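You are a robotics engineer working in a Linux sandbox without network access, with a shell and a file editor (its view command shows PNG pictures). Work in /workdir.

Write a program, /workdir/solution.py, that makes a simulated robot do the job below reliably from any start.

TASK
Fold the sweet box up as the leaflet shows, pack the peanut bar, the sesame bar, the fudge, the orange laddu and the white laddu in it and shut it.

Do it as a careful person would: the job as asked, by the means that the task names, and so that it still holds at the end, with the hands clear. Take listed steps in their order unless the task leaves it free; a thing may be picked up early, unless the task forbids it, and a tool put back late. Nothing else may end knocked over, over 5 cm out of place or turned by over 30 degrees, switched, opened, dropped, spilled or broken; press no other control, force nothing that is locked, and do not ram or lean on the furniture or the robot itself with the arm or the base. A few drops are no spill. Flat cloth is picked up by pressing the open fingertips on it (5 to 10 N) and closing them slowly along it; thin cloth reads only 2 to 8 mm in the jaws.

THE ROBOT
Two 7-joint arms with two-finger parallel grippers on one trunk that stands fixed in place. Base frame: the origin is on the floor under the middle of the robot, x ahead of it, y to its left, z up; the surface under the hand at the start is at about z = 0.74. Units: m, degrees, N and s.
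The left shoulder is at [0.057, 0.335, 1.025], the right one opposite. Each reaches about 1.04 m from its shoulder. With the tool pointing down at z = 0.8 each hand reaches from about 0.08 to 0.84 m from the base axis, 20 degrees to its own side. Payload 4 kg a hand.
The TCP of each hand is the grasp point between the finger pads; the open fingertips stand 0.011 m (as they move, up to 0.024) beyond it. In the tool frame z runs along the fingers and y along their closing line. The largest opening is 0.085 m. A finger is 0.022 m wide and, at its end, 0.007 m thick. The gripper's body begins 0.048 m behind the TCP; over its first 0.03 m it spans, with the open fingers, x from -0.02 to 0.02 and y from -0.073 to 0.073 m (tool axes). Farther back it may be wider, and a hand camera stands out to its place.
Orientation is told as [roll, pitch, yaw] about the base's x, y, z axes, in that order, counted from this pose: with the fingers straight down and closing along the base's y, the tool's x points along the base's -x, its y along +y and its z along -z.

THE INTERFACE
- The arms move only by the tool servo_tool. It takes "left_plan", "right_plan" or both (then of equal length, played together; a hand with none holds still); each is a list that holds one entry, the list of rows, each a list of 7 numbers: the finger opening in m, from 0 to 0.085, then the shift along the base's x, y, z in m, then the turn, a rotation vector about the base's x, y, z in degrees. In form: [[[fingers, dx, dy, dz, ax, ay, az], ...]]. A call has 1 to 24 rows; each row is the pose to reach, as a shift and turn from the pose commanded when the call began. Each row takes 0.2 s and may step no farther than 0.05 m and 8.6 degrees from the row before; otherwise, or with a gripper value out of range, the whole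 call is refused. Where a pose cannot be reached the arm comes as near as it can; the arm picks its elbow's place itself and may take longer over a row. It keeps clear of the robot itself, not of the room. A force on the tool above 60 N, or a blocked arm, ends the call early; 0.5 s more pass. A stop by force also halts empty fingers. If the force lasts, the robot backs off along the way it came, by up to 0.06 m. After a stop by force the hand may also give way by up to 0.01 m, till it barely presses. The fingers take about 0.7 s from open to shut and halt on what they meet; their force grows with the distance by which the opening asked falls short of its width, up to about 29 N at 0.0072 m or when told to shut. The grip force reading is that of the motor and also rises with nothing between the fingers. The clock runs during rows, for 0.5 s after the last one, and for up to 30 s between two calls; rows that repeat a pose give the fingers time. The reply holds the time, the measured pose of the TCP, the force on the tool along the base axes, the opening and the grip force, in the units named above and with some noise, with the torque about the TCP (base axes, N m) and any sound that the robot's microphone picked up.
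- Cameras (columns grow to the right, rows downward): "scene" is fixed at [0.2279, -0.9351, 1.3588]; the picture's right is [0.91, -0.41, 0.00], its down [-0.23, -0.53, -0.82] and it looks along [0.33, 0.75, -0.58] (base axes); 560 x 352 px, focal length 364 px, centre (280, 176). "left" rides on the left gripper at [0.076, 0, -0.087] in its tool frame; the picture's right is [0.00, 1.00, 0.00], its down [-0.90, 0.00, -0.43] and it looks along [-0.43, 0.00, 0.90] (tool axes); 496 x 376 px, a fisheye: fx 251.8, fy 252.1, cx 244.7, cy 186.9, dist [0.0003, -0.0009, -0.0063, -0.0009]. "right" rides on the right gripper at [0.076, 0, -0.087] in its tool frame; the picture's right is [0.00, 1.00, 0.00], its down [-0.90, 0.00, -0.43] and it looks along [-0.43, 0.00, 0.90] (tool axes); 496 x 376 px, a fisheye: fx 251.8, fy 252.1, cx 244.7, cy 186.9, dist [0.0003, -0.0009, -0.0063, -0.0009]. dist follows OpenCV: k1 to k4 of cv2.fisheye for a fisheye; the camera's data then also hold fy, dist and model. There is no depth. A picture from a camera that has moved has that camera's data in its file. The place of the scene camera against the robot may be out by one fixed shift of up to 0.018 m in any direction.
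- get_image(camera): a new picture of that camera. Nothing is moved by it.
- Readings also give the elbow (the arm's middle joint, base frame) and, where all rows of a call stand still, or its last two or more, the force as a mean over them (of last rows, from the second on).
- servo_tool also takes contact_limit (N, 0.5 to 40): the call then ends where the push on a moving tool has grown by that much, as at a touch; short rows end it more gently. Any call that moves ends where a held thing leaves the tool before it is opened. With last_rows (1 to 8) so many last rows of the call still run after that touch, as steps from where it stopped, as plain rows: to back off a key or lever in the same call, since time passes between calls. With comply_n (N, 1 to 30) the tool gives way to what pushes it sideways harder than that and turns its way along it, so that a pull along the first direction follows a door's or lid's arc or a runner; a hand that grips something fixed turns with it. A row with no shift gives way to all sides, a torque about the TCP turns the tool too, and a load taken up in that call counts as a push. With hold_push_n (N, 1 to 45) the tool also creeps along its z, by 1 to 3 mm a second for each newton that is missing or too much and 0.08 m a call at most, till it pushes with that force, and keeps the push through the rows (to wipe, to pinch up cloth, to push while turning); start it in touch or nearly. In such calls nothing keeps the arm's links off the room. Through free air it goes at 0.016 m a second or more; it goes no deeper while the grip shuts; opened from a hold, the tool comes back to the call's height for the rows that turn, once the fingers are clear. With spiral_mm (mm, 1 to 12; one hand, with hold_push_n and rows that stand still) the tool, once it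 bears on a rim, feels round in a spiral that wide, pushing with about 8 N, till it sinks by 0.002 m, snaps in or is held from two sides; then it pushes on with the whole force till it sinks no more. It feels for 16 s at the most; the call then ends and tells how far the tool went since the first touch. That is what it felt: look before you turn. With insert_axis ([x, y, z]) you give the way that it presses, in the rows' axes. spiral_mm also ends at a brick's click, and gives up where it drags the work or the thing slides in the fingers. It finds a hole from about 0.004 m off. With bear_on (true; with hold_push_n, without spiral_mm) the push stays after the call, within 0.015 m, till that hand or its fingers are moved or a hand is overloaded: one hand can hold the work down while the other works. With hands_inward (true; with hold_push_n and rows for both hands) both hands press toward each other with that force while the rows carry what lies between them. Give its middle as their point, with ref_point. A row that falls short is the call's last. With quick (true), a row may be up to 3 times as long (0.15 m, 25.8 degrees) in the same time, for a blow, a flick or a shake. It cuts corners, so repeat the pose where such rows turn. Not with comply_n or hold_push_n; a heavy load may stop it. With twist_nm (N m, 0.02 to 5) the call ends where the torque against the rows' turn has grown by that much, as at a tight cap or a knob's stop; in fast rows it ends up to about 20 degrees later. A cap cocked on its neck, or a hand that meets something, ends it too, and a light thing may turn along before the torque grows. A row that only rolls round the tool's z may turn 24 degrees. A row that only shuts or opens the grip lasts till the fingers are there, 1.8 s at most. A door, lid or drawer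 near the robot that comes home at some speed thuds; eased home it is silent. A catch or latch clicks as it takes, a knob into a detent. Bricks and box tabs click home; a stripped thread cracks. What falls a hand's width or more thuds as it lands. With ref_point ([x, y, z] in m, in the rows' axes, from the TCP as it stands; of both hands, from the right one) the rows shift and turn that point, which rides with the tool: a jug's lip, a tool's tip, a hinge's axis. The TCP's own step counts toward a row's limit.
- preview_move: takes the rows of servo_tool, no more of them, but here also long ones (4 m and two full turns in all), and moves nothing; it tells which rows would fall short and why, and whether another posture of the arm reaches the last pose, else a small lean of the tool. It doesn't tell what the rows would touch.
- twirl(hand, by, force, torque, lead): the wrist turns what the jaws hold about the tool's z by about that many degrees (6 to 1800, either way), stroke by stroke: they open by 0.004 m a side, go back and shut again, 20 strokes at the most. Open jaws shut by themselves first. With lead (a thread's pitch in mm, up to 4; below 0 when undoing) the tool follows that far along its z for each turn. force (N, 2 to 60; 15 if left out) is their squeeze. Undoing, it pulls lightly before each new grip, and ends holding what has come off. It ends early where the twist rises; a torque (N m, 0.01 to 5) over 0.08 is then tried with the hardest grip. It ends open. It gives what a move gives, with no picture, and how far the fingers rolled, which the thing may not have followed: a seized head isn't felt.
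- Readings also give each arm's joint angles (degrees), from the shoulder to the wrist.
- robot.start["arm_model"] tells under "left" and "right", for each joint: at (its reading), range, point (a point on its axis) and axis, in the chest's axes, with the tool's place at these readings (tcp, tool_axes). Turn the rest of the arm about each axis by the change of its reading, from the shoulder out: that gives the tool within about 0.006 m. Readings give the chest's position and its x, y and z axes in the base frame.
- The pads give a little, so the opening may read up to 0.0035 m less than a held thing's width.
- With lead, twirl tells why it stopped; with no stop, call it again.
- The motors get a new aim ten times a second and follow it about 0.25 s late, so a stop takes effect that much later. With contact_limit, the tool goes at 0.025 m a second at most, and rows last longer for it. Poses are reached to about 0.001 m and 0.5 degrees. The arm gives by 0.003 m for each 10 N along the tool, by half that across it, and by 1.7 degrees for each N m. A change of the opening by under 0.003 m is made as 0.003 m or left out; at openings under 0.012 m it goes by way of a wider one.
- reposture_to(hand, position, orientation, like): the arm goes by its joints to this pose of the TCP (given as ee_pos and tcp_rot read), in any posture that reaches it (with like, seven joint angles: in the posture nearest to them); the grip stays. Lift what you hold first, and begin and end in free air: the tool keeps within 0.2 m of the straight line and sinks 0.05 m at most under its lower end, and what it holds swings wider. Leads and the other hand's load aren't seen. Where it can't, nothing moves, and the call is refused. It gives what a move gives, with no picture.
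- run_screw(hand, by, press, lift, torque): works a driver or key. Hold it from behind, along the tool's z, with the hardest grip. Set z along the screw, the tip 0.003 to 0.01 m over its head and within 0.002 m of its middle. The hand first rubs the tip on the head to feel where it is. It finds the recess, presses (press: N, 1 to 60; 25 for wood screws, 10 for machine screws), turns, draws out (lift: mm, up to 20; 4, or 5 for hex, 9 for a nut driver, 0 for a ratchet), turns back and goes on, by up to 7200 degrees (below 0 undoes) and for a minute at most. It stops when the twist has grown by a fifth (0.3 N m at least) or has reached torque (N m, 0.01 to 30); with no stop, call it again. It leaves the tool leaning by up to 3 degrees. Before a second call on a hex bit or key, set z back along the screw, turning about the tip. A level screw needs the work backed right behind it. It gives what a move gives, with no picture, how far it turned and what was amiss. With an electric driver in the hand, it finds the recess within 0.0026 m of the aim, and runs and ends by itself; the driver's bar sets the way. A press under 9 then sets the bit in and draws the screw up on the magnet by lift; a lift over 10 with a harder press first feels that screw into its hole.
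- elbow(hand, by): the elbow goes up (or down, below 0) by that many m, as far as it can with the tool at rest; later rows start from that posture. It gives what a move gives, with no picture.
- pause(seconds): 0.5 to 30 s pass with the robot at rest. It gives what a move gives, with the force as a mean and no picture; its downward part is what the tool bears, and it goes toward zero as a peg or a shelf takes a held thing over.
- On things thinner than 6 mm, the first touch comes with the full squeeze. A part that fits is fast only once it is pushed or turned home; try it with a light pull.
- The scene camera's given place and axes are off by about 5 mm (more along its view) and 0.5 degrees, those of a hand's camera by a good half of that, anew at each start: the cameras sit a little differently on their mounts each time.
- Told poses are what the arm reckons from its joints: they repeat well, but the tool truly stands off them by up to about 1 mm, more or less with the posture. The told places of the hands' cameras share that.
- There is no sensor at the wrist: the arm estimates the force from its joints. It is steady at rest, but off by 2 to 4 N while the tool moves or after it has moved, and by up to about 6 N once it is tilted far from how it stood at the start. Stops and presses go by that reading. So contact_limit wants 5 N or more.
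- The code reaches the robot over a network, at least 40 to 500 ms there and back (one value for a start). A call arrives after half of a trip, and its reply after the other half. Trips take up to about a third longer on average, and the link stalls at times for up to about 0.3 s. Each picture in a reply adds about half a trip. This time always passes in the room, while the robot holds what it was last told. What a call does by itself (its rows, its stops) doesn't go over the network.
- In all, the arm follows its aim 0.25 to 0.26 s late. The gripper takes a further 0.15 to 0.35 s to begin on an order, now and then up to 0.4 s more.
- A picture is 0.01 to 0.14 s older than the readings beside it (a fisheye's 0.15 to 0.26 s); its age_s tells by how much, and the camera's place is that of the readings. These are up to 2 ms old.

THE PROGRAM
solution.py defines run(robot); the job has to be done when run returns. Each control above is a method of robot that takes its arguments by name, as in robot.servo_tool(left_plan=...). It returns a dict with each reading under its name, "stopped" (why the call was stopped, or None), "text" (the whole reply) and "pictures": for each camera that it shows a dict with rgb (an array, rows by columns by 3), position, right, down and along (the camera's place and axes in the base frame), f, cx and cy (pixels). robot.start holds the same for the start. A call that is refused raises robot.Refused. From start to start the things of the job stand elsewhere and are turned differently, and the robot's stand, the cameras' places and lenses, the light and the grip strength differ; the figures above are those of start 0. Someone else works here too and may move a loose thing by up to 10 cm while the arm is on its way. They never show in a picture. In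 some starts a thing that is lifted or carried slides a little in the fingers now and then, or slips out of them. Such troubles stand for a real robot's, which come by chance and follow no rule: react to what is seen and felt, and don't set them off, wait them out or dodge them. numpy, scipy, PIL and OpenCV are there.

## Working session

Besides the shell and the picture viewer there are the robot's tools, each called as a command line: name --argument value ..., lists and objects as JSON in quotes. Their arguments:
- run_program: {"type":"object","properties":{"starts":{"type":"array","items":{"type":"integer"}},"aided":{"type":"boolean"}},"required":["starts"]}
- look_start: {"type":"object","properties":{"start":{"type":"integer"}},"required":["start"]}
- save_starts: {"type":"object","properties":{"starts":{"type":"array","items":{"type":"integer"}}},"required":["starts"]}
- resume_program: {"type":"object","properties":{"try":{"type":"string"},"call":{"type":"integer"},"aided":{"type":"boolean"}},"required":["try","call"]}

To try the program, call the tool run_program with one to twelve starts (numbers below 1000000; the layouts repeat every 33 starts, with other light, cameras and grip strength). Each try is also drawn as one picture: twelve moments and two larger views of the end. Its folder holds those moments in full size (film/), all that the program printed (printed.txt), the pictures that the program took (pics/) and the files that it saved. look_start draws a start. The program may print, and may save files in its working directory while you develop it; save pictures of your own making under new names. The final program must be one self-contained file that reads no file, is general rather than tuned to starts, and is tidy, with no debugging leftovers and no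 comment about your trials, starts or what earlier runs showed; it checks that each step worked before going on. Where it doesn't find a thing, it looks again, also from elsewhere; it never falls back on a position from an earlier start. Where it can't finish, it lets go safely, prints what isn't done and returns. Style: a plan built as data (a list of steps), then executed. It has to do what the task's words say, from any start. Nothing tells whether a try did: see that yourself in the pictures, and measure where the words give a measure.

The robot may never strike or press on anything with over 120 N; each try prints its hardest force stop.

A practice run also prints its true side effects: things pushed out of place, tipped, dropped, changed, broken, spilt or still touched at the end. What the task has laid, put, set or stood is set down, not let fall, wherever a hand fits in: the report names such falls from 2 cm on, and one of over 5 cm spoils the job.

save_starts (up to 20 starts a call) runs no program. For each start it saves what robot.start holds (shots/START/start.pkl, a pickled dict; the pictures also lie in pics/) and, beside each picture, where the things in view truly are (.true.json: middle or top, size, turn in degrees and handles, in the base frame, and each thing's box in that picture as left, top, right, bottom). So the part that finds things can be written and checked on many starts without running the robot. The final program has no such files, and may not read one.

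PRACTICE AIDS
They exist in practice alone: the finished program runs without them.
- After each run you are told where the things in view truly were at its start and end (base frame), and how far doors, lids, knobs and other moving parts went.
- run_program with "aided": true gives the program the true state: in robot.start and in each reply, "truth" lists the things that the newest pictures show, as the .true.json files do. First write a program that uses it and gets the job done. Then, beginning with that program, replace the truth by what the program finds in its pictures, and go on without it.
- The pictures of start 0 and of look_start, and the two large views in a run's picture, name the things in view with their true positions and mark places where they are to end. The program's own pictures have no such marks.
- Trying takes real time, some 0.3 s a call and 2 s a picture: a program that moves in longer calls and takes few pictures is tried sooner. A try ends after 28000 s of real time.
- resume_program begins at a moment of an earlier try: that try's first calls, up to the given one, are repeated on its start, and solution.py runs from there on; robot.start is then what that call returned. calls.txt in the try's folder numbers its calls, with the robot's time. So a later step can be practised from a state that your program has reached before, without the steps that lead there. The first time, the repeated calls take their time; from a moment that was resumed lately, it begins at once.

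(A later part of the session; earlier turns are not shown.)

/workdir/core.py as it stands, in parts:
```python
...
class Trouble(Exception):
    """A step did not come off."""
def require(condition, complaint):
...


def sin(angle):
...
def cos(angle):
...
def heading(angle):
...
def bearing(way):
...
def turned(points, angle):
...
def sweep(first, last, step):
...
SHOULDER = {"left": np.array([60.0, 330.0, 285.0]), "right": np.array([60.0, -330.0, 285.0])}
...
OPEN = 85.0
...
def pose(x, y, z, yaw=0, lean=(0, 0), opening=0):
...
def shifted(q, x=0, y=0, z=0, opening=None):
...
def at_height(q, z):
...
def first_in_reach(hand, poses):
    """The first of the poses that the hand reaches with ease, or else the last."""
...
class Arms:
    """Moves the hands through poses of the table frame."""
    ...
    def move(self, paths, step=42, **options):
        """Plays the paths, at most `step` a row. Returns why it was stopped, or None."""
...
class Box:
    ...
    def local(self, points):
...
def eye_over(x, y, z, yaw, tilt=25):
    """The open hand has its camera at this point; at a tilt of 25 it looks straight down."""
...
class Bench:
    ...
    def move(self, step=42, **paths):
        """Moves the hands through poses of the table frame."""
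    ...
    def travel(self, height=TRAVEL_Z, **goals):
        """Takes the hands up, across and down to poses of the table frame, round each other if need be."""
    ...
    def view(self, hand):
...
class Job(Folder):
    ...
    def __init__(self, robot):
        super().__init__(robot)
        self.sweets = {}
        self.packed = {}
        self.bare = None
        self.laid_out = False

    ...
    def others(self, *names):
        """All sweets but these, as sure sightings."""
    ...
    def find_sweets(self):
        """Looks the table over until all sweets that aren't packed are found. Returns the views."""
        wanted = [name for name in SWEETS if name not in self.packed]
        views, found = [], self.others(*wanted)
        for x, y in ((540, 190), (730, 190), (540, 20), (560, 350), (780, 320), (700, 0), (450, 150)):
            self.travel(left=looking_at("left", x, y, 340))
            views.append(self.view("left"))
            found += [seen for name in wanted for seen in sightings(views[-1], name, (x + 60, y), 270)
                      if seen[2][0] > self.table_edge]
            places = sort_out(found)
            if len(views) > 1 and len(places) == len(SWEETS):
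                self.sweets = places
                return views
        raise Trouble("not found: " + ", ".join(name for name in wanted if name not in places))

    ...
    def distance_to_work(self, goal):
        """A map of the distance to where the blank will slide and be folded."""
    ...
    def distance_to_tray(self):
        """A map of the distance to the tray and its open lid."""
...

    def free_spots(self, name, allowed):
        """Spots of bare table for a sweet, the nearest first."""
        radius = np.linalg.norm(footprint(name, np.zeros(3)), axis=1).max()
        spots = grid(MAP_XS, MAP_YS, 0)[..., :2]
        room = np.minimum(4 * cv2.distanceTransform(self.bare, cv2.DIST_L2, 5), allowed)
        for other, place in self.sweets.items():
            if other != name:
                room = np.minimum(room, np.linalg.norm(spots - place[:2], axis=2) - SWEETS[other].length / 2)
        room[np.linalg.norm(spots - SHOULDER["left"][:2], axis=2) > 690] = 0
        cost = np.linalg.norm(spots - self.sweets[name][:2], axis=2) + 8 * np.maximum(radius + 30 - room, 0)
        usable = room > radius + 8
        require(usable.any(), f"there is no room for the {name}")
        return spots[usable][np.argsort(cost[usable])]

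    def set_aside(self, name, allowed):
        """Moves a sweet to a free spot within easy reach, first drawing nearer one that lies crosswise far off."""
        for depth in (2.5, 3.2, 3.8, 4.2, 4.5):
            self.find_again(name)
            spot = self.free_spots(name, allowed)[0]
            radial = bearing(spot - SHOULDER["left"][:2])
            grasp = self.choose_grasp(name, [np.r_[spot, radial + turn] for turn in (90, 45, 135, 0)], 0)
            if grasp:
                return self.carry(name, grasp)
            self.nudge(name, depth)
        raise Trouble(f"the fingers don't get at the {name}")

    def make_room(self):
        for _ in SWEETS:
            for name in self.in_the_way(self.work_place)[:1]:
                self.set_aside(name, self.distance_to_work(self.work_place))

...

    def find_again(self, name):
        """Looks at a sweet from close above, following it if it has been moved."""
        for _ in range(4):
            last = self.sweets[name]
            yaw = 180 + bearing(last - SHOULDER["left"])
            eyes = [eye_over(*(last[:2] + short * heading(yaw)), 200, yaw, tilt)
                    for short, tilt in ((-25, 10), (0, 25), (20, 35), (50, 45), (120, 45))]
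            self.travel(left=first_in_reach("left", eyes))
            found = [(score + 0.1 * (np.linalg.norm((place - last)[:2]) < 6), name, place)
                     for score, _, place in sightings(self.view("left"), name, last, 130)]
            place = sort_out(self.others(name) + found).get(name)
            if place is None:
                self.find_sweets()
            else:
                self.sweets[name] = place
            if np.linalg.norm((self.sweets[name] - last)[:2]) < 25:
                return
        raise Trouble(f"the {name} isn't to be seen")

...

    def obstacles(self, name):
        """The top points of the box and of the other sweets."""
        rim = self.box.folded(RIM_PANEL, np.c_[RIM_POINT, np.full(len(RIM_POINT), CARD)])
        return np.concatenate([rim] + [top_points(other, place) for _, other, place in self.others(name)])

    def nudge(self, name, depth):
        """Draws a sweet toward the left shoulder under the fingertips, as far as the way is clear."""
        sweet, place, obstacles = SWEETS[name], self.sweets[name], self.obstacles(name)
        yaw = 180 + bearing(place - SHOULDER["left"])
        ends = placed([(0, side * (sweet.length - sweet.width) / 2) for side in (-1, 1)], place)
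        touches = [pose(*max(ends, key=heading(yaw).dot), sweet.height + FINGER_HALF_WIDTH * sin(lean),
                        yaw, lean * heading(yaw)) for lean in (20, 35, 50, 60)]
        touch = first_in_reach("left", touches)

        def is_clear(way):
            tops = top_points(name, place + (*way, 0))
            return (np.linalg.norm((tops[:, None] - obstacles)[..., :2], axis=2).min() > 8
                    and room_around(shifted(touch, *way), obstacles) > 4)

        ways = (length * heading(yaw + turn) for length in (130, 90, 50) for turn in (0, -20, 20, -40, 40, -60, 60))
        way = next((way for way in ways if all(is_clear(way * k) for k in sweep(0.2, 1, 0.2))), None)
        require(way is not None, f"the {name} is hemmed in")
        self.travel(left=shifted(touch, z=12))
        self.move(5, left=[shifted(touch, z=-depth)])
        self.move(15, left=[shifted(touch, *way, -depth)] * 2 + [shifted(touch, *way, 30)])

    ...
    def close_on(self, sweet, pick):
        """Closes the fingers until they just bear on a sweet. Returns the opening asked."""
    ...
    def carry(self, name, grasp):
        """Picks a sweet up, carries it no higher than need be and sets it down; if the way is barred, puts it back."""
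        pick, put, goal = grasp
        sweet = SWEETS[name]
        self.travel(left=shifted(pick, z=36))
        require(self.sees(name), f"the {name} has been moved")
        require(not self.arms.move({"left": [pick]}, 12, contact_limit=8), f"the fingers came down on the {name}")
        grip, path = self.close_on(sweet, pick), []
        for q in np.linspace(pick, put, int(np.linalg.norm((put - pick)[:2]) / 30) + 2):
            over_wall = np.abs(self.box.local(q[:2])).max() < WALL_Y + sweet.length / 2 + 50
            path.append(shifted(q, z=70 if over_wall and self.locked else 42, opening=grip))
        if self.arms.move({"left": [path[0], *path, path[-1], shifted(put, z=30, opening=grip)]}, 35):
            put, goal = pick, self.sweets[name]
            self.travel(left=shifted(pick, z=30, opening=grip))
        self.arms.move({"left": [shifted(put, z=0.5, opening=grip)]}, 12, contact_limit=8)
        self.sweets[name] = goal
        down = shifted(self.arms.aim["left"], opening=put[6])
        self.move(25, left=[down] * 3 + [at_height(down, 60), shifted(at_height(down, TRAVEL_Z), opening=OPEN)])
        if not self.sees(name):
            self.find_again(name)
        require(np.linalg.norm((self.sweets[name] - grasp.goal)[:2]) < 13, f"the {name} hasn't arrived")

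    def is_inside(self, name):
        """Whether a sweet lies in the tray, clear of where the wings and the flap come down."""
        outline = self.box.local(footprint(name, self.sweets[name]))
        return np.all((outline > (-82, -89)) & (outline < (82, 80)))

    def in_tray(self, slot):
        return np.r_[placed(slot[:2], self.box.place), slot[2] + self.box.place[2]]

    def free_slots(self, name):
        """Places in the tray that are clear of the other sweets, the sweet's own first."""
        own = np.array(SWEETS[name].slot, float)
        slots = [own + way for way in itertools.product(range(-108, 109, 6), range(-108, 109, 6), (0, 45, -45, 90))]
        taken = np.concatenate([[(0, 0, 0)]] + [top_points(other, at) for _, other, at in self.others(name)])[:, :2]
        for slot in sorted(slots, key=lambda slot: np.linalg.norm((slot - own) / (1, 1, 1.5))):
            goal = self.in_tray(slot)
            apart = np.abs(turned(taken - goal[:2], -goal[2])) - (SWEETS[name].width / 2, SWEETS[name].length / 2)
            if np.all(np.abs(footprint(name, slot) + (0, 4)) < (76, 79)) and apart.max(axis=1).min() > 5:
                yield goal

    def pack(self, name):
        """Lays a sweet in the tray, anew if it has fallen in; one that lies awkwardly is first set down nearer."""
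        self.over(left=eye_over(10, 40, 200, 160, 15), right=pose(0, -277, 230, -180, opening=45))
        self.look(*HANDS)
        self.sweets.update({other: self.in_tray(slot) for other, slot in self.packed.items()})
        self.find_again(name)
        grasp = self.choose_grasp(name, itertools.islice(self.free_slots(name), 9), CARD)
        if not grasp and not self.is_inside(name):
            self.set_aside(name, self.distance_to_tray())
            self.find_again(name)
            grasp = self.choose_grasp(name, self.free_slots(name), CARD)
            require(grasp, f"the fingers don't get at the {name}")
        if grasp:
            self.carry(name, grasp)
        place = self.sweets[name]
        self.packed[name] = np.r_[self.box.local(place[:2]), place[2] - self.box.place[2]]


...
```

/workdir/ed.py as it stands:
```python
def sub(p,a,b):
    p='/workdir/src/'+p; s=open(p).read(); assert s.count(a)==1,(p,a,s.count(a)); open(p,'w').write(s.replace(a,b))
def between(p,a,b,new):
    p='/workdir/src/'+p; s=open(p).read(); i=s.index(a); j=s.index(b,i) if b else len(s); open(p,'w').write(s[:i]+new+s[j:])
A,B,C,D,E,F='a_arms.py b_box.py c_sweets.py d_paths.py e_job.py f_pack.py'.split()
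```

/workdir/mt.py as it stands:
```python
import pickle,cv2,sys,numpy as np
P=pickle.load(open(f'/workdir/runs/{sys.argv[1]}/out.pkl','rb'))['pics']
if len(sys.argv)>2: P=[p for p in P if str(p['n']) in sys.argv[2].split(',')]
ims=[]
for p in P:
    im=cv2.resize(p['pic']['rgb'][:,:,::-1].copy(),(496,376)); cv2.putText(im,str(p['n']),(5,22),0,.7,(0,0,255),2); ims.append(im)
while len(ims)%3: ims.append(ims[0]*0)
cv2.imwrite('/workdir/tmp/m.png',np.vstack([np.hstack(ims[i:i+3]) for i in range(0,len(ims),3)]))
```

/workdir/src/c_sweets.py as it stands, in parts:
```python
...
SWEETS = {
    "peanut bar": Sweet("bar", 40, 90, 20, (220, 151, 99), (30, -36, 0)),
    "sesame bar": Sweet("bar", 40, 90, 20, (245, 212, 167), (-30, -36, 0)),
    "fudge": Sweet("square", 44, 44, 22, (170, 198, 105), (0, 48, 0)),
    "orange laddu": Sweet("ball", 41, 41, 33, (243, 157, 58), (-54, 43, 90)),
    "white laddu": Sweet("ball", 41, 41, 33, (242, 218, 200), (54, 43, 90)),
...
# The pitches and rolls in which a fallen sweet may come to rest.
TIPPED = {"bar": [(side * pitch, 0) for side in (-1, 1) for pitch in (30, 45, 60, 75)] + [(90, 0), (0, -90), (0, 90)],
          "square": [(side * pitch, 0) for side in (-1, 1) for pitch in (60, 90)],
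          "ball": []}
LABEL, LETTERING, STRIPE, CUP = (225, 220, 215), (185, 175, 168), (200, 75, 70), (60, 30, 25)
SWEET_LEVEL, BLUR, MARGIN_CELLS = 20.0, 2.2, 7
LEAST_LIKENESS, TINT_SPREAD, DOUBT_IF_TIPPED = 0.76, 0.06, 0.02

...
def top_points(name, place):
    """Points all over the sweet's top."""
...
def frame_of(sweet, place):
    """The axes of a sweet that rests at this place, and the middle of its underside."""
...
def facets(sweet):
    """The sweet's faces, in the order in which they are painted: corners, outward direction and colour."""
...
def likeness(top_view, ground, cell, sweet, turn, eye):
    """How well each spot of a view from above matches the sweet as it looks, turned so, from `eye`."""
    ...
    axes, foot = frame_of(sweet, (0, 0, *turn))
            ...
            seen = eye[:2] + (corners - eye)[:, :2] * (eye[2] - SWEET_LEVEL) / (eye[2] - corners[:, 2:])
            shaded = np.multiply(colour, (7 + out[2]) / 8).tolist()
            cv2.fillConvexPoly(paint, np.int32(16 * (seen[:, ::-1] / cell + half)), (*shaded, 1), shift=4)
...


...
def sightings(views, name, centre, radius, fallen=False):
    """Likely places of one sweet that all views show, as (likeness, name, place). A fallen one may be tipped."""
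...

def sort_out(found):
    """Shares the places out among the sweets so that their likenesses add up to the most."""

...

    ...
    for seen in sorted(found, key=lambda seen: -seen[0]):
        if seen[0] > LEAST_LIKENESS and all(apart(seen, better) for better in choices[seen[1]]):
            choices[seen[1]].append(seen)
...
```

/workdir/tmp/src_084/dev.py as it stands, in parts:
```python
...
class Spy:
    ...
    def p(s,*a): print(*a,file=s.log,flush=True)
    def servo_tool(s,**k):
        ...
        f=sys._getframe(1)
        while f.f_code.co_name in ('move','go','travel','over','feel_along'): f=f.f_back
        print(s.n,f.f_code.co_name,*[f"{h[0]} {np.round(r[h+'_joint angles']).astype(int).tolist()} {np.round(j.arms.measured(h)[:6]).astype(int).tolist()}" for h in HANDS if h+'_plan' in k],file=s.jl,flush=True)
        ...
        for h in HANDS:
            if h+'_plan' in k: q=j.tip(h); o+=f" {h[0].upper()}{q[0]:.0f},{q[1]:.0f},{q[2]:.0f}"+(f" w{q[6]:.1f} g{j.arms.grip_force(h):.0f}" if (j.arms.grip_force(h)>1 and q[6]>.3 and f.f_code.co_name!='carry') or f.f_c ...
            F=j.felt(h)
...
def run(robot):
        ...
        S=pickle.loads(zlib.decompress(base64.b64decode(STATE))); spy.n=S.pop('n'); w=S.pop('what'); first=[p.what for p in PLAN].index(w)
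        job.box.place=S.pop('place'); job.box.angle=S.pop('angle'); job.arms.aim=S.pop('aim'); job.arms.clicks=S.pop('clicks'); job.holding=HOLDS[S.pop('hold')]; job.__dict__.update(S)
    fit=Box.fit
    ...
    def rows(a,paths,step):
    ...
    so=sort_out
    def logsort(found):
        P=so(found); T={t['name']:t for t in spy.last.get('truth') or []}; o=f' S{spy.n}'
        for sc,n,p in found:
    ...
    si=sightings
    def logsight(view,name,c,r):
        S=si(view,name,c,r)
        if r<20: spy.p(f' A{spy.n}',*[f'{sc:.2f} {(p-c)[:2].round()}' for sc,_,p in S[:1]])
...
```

```bash
cd /workdir && python3 - <<'E'
from ed import *
sub(C,'(7 + out[2]) / 8','(3 + max(out[2], 0) ** 0.5) / 4')
between(C,'TIPPED = {','LABEL, LETTERING','''TIPPED = {"bar": [(pitch, 0) for pitch in (-75, -60, -45, -30, 30, 45, 60, 75, 90)] + [(0, -90), (0, 90), (0, 180)],
          "square": [(-60, 0), (60, 0), (0, -90), (0, 90)],
          "ball": []}
''')
sub(F,'''        self.packed = {}
''','''        self.packed = {}
        self.trail = []
''')
sub(F,'''        for x, y in ((540, 190), (730, 190), (540, 20), (560, 350), (780, 320), (700, 0), (450, 150)):
''','''        spots = [(540, 190), (730, 190), (540, 20), (560, 350), (780, 320), (700, 0), (450, 150)]
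        for x, y in spots + [self.box.place[:2] - (40, 0)] * self.locked:
''')
sub(F,'sightings(views[-1], name,','sightings(views[-1:], name,')
sub(F,'''    def free_spots(self, name, allowed):''','''    def free_spots(self, name):''')
sub(F,'''        room = np.minimum(4 * cv2.distanceTransform(self.bare, cv2.DIST_L2, 5), allowed)
''','''        room = np.minimum(4 * cv2.distanceTransform(self.bare, cv2.DIST_L2, 5),
                          self.distance_to_tray() if self.locked else self.distance_to_work(self.work_place))
''')
sub(F,'def set_aside(self, name, allowed):','def set_aside(self, name):')
sub(F,'self.free_spots(name, allowed)[0]','self.free_spots(name)[0]')
sub(F,'np.r_[spot, radial + turn]','np.r_[spot, radial + turn, 0, 0]')
sub(F,'self.set_aside(name, self.distance_to_work(self.work_place))','self.set_aside(name)')
sub(F,'self.set_aside(name, self.distance_to_tray())','self.set_aside(name)')
between(F,'    def find_again(','    def obstacles(','''    def view_over(self, spot, height):
        """The left hand's view of a spot of the table, from as nearly above as it reaches."""
        yaw = 180 + bearing(spot - SHOULDER["left"][:2])
        eyes = [eye_over(*(spot + short * heading(yaw)), height, yaw, tilt)
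                for short, tilt in ((-25, 10), (0, 25), (20, 35), (50, 45), (120, 45))]
        self.travel(height - 110, left=first_in_reach("left", eyes))
        return self.view("left")

    def follow_trail(self, name):
        """Looks along the way on which a sweet was lost, at each spot from three sides, until it lies there flat."""
        for _ in range(8):
            if not self.trail:
                return
            spot = self.trail.pop()
            toward = bearing(SHOULDER["left"][:2] - spot)
            views = [self.view_over(spot + way, 230) for way in turned([(40, 70), (-10, 0), (40, -70)], toward)]
            place = sort_out(self.others(name) + sightings(views, name, spot, 100, True), LEAST_IF_FALLEN).get(name)
            if place is not None:
                self.sweets[name] = place
                self.trail = [place[:2]] * bool(any(place[3:] % 180))
                if self.trail and np.linalg.norm(place[:2] - spot) < 25:
                    self.lay_flat(name)

    def find_again(self, name):
        """Looks at a sweet from close above, following it if it has been moved or has fallen."""
        self.follow_trail(name)
        for _ in range(4):
            last = self.sweets[name]
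            found = [(score + 0.1 * (np.linalg.norm((place - last)[:2]) < 6), name, place)
                     for score, _, place in sightings([self.view_over(last[:2], 200)], name, last, 130)]
            place = sort_out(self.others(name) + found).get(name)
            if place is None:
                self.find_sweets()
            else:
                self.sweets[name] = place
            if np.linalg.norm((self.sweets[name] - last)[:2]) < 25:
                return
        raise Trouble(f"the {name} isn't to be seen")

    def sees(self, name):
        """Whether the left hand's camera sees the sweet where it should be."""
        place = self.sweets[name]
        return any(score > 0.42 and np.linalg.norm((seen - place)[:2]) < 13
                   for score, _, seen in sightings([self.view("left")], name, place, 12))

''')
sub(C,'def sort_out(found):','def sort_out(found, least=LEAST_LIKENESS):')
sub(C,'if seen[0] > LEAST_LIKENESS and','if seen[0] > least and')
sub(C,'LEAST_LIKENESS, TINT_SPREAD, DOUBT_IF_TIPPED = 0.76, 0.06, 0.02','LEAST_LIKENESS, LEAST_IF_FALLEN, DOUBT_IF_TIPPED, TINT_SPREAD = 0.76, 0.6, 0.02, 0.06')
sub(F,'yaw = 180 + bearing(place - SHOULDER["left"])','yaw = 180 + bearing(place[:2] - SHOULDER["left"][:2])')
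sub(F,'tops = top_points(name, place + (*way, 0))','tops = top_points(name, place) + (*way, 0)')
sub(F,'slot[2] + self.box.place[2]]','slot[2] + self.box.place[2], 0, 0]')
sub(F,'''        if not self.sees(name):
            self.find_again(name)
        require(np.linalg.norm((self.sweets[name] - grasp.goal)[:2]) < 13, f"the {name} hasn't arrived")
''','''        if not self.sees(name):
            self.trail = list(np.linspace(pick[:2], put[:2], int(np.linalg.norm((put - pick)[:2]) / 140) + 2))
            self.find_again(name)
        require(np.linalg.norm((self.sweets[name] - grasp.goal)[:2]) < 13, f"the {name} hasn't arrived")

    def lay_flat(self, name):
        """Takes a tipped sweet to a free spot, and there lowers it about its foot or tips it off its edge."""
        sweet, spot = SWEETS[name], self.free_spots(name)[0]
        axes, foot = frame_of(sweet, self.sweets[name])
        on_edge = abs(axes[0, 2]) > 0.8
        across, rising = axes[[2, 0] if on_edge else [0, 1]]
        rising *= np.sign(rising[2])
        held = sweet._replace(width=sweet.height, length=sweet.width) if on_edge else sweet
        yaw, lever = (bearing(across) + 45) % 180 + 45, held.length - 23
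        pick = pose(*(foot + axes[2] * sweet.height / 2 + rising * (lever - held.length / 2)), yaw,
                    opening=held.width + 22)
        self.travel(120, left=shifted(pick, z=45))
        require(not self.arms.move({"left": [pick]}, 12, contact_limit=8), f"the fingers came down on the {name}")
        grip = held.width - 2.5 if sweet.shape == "bar" else self.close_on(held, pick)
        if on_edge:
            put, onward = pose(*(spot + 30 * across[:2]), lever + 2, yaw, opening=grip), -across[:2]
            laying = [put] * 2 + [shifted(put, opening=45)] * 3 + [shifted(put, z=13, opening=45)]
            laying.append(shifted(put, *(60 * onward), 13, OPEN))
        else:
            onward = heading(yaw) * np.sign((rising - axes[2] / 5)[:2] @ heading(yaw))
            laying = [pose(*(spot + onward * (lever * cos(a) - held.length / 2)), lever * sin(a) + 6 * cos(a), yaw,
                           opening=grip) for a in sweep(bearing((rising[:2] @ onward, rising[2])), 0, 10)]
            laying += [laying[-1]] + [shifted(laying[-1], opening=pick[6])] * 4
        self.move(left=[shifted(pick, opening=grip)] * 6)
        self.travel(pick[2] + 65, left=shifted(laying[0], z=15))
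        self.trail.append(spot)
        self.move(10, left=laying)
        self.move(left=[at_height(laying[-1], 120)])
''')
E
sed -i "s/def logsort(found):/def logsort(found,*a):/; s/P=so(found);/P=so(found,*a);/; s/def logsight(view,name,c,r):/def logsight(view,name,c,r,*a):/; s/S=si(view,name,c,r)/S=si(view,name,c,r,*a); t={t['name']:t for t in spy.last.get('truth') or []}.get(name)\n        if a: spy.p(f'DD  F{spy.n}',(f\"true {(np.array(t['centre'][:2])*1000-c[:2]).round()} y{t['yaw']%180:.0f} t{t['tilt']} |\" if t else '?'),*[f\"{sc:.2f} {np.r_[p[:2]-(np.array(t['centre'][:2])*1000 if t else c[:2]),p[2]%180,p[3:]].round().astype(int).tolist()}\".replace(', ',',') for sc,_,p in sorted(S,key=lambda s:-s[0])[:2] if sc>.5])/; s/ and f.f_code.co_name!='carry') or f.f_code.co_name=='close_on' else '')/) or f.f_code.co_name in ('close_on','carry') else '')+(f\" ask{k[h+'_plan'][0][-1][0]*1000:.1f}\" if f.f_code.co_name=='carry' else '')/" src/dev.py
cat > h9.py <<'E'
_move=Arms.move; _count={}
def _faulty(a,paths,step=42,**o):
    f=sys._getframe(1)
    if f.f_code.co_name=='carry' and step==35:
        name=f.f_locals['name']; job=f.f_locals['self']; P=paths['left']; n=_count.get(name,0)
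        if job.locked and job.box.local(P[0][:2])[1]>135 and job.box.local(P[-1][:2])[1]<60 and n<(2 if 'bar' in name else 1):
            _count[name]=n+1; rng=np.random.default_rng(int(abs(P[0][0])*1000)); y=rng.uniform(55,125) if n or 'bar' not in name else rng.uniform(95,170)
            R=[r['left'] for r in a.rows(paths,step)]
            k=next(i for i,q in enumerate(R) if i>1 and job.box.local(q[:2])[1]<y+45)
            job.robot.p('DD staged',name,round(y))
            paths={'left':[shifted(q,opening=q[6]+8*(k-1<=i<k+3)) for i,q in enumerate(R)]}; step=40
    return _move(a,paths,step,**o)
Arms.move=_faulty
E
./mk.py stop=26 res=082_start6:21 hook=h9.py; grep -n "S.pop('hold')" src/dev.py | cut -c1-60; sed -i "s/job.__dict__.update(S)$/job.__dict__.update(S); job.sweets={n:np.r_[p,0,0][:5] for n,p in job.sweets.items()}/" src/dev.py; ./mk.py stop=26 res=082_start6:21 hook=h9.py
```

```text
resume 082_start6 call 291
51:        job.box.place=S.pop('place'); job.box.angle=S.pop
resume 082_start6 call 291
```

resume_program --try "082_start6" --call 291 --aided true

```text
start 6: the program ran to its end; ended at 1298 s after 383 calls; force stops 0; side effects: none; picture: runs/089_start6/film.png
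truly, at the start (base frame, m): sweet box middle [0.632, -0.28, 0.741], turned 166.0 degrees; peanut bar middle [0.779, 0.12, 0.75], turned -14.0 degrees; sweet box inside top [0.632, -0.281, 0.743], turned 166.0 degrees; sesame bar middle [0.544, 0.156, 0.75], turned 136.0 degrees; fudge middle [0.58, -0.016, 0.751], turned -50.0 degrees; orange laddu middle [0.454, -0.078, 0.756], turned -30.0 degrees; white laddu middle [0.71, 0.001, 0.756], turned -29.0 degrees; sweet box right side middle [0.518, -0.252, 0.741], turned to 0.0 degrees (shut 90.0, open 0.0); sweet box right front ear middle [0.548, -0.133, 0.741], turned to -0.0 degrees (shut 90.0, open 0.0); sweet box right back ear middle [0.489, -0.37, 0.741], turned to 0.0 degrees (shut 90.0, open 0.0); sweet box front wall middle [0.661, -0.161, 0.741], turned to -0.0 degrees (shut 90.0, open 0.0); sweet box wall top middle [0.668, -0.133, 0.741], turned to -0.0 degrees (shut 90.0, open 0.0); sweet box inner wall middle [0.675, -0.105, 0.741], turned to 0.0 degrees (shut 90.0, open 0.0); sweet box back wall middle [0.603, -0.398, 0.741], turned to -0.0 degrees (shut 90.0, open 0.0); sweet box right lid wing middle [0.47, -0.49, 0.741], turned to 0.0 degrees (shut 90.0, open 0.0)
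truly, at the end (base frame, m): sweet box middle [0.52, -0.168, 0.741], turned 180.0 degrees; peanut bar middle [0.55, -0.207, 0.753], turned -1.0 degrees; sweet box inside top [0.519, -0.17, 0.743], turned 180.0 degrees; sesame bar middle [0.49, -0.205, 0.753], turned -180.0 degrees; fudge middle [0.52, -0.122, 0.754], turned -91.0 degrees; orange laddu middle [0.47, -0.124, 0.759], turned 69.0 degrees; white laddu middle [0.578, -0.125, 0.759], turned 11.0 degrees; sweet box wall top middle [0.52, -0.075, 0.793], turned to 87.0 degrees (shut 90.0, open 0.0); sweet box left front ear middle [0.583, -0.075, 0.767], turned to 89.6 degrees (shut 90.0, open 0.0); sweet box left side middle [0.611, -0.169, 0.767], turned to 89.1 degrees (shut 90.0, open 0.0); sweet box inner wall middle [0.52, -0.079, 0.768], turned to 92.2 degrees (shut 90.0, open 0.0); sweet box front wall middle [0.52, -0.072, 0.767], turned to 89.4 degrees (shut 90.0, open 0.0); sweet box lid flap middle [0.518, -0.479, 0.871], turned to 43.4 degrees (shut 90.0, open 0.0); sweet box left back ear middle [0.582, -0.262, 0.767], turned to 89.2 degrees (shut 90.0, open 0.0); sweet box right side middle [0.428, -0.168, 0.767], turned to 89.2 degrees (shut 90.0, open 0.0); sweet box lid middle [0.518, -0.391, 0.808], turned to 0.1 degrees (shut 90.0, open 0.0)
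truly, parts that move: sweet box right side turns from 90 (shut) to 0 (open) degrees: 0 at the start, 0 to 89.2 on the way, 89.2 at the end; sweet box right front ear turns from 90 (shut) to 0 (open) degrees: -0 at the start, -0 to 89.6 on the way, 89.6 at the end; sweet box right back ear turns from 90 (shut) to 0 (open) degrees: 0 at the start, 0 to 89.8 on the way, 89.6 at the end; sweet box front wall turns from 90 (shut) to 0 (open) degrees: -0 at the start, -0 to 89.5 on the way, 89.4 at the end; sweet box wall top turns from 90 (shut) to 0 (open) degrees: -0 at the start, -0 to 88.6 on the way, 87 at the end; sweet box inner wall turns from 90 (shut) to 0 (open) degrees: 0 at the start, 0 to 92.2 on the way, 92.2 at the end; sweet box back wall turns from 90 (shut) to 0 (open) degrees: -0 at the start, -0 to 28.7 on the way, 27.8 at the end; sweet box right lid wing turns from 90 (shut) to 0 (open) degrees: 0 at the start, 0 to 95.8 on the way, 95.7 at the end
```

```bash
cd /workdir; grep -E "^(DD|XX|!G|!J)|lay_flat:1[23]" runs/089_start6/log.txt | cut -c1-130; grep -E "carry.*ask|DD staged" runs/089_start6/log.txt | grep -E "carry:11|staged" | sed 's/ t[0-9]* / /; s/ f[lr](.*//' | tr '\n' ';' | tr -s ' '
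```

```text
DD staged peanut bar 163
DD  F323 true [100. 257.] y53 t0 |
DD  F329 true [ 56. 159.] y53 t0 | 0.66 [63,-59,122,0,180]
DD  F335 true [12. 62.] y53 t0 | 0.81 [-1,0,52,0,0] 0.81 [-1,0,52,0,0]
XX 337 pack the peanut bar: the peanut bar hasn't arrived
DD staged peanut bar 75
DD  F393 true [  3. 173.] y97 t90 |
DD  F399 true [27. 65.] y97 t90 | 0.78 [0,2,96,0,-90] 0.78 [0,2,96,0,-90]
DD  F405 true [ 0. -2.] y97 t90 | 0.86 [-1,1,98,0,-90] 0.86 [-1,1,98,0,-90]
DD  F417 ? 0.92 [0,-3,98,0,180] 0.92 [0,-3,98,0,180]
XX 419 pack the peanut bar: the peanut bar hasn't arrived
DD staged sesame bar 169
DD  F456 true [ 38. 256.] y144 t0 | 0.66 [22,-254,2,0,180] 0.66 [22,-254,2,0,180]
DD  F462 true [ 20. 137.] y144 t0 |
DD  F468 true [ 2. 17.] y144 t0 | 0.89 [0,3,144,0,180] 0.89 [0,3,144,0,180]
XX 470 pack the sesame bar: the sesame bar hasn't arrived
DD staged sesame bar 57
DD  F495 true [ 16. 155.] y0 t51 | 0.68 [44,-153,0,0,180] 0.68 [44,-153,0,0,180]
DD  F501 true [-3. 27.] y0 t51 | 0.77 [-1,1,0,-53,5] 0.77 [-1,0,2,-51,5]
DD  F507 true [ 1. -1.] y0 t51 | 0.80 [-1,0,0,-51,0] 0.80 [-1,0,0,51,0]
DD  F519 true [1. 0.] y0 t0 | 0.89 [-2,0,0,0,180] 0.89 [-2,0,0,0,180]
XX 521 pack the sesame bar: the sesame bar hasn't arrived
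DD staged fudge 91
DD  F559 true [36. 86.] y116 t0 | 0.75 [-1,3,122,0,0] 0.53 [-6,-168,2,0,0]
XX 561 pack the fudge: the fudge hasn't arrived
DD staged orange laddu 81
DD  F598 true [-2. 97.] y174 t0 | 0.76 [-2,4,0,0,0]
XX 600 pack the orange laddu: the orange laddu hasn't arrived
DD  F624 true [4. 0.] y69 t0 |
DD  F630 true [   7. -100.] y69 t0 | 0.68 [-2,-2,0,0,0]
DD staged white laddu 72
DD  F652 true [87. 92.] y163 t0 | 0.96 [-3,3,0,0,0] 0.81 [-114,-168,0,0,0]
XX 654 pack the white laddu: the white laddu hasn't arrived
DD staged peanut bar 163;DD staged peanut bar 75;DD staged sesame bar 169;DD staged sesame bar 57;DD staged fudge 91;DD staged orange laddu 81;DD staged white laddu 72;
```

```bash
cd /workdir && grep -E "ask|DD staged" runs/089_start6/log.txt | head -8 | cut -c1-100; grep -E "carry:1[0-4].*ask|DD staged" runs/089_start6/log.txt | sed 's/ t[0-9]* L[^ ]* / /; s/ f[lr](.*//; s/ \*.*//; s/^ *[0-9]* carry//' | tr '\n' ';' | tr -s ' '; python3 mt.py 089_start6 413,417,503,618,620,624 ; sed -n '/ 407 /,/F417/p' runs/089_start6/log.txt | cut -c1-90
```

```text
DD staged peanut bar 163
DD staged peanut bar 75
DD staged sesame bar 169
DD staged sesame bar 57
DD staged fudge 91
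DD staged orange laddu 81
DD staged white laddu 72
!! 644 stopped in row 3 (left hand): the force on the tool changed by as much as was asked; the comm
DD staged peanut bar 163;DD staged peanut bar 75;DD staged sesame bar 169;DD staged sesame bar 57;DD staged fudge 91;DD staged orange laddu 81;DD staged white laddu 72;  407 _faulty:10 t755 L32,137,17
  408 _faulty:10 t757 L32,136,16 w18.7 g5
  409 _faulty:10 t759 L-17,151,34 w18.7 g4
  410 _faulty:10 t763 L-25,210,32
  411 _faulty:10 t764 L-26,210,120
  412 _faulty:10 t767 L-118,168,120
  414 _faulty:10 t770 L-39,193,120
  416 _faulty:10 t772 L-42,276,120
DD  F417 ? 0.92 [0,-3,98,0,180] 0.92 [0,-3,98,0,180]
```

```bash
cd /workdir && sed -i "s/in ('move','go','travel','over','feel_along')/in ('move','go','travel','over','feel_along','_faulty')/" src/dev.py && ./mk.py hook=h9.py
```

```text
(no output)
```

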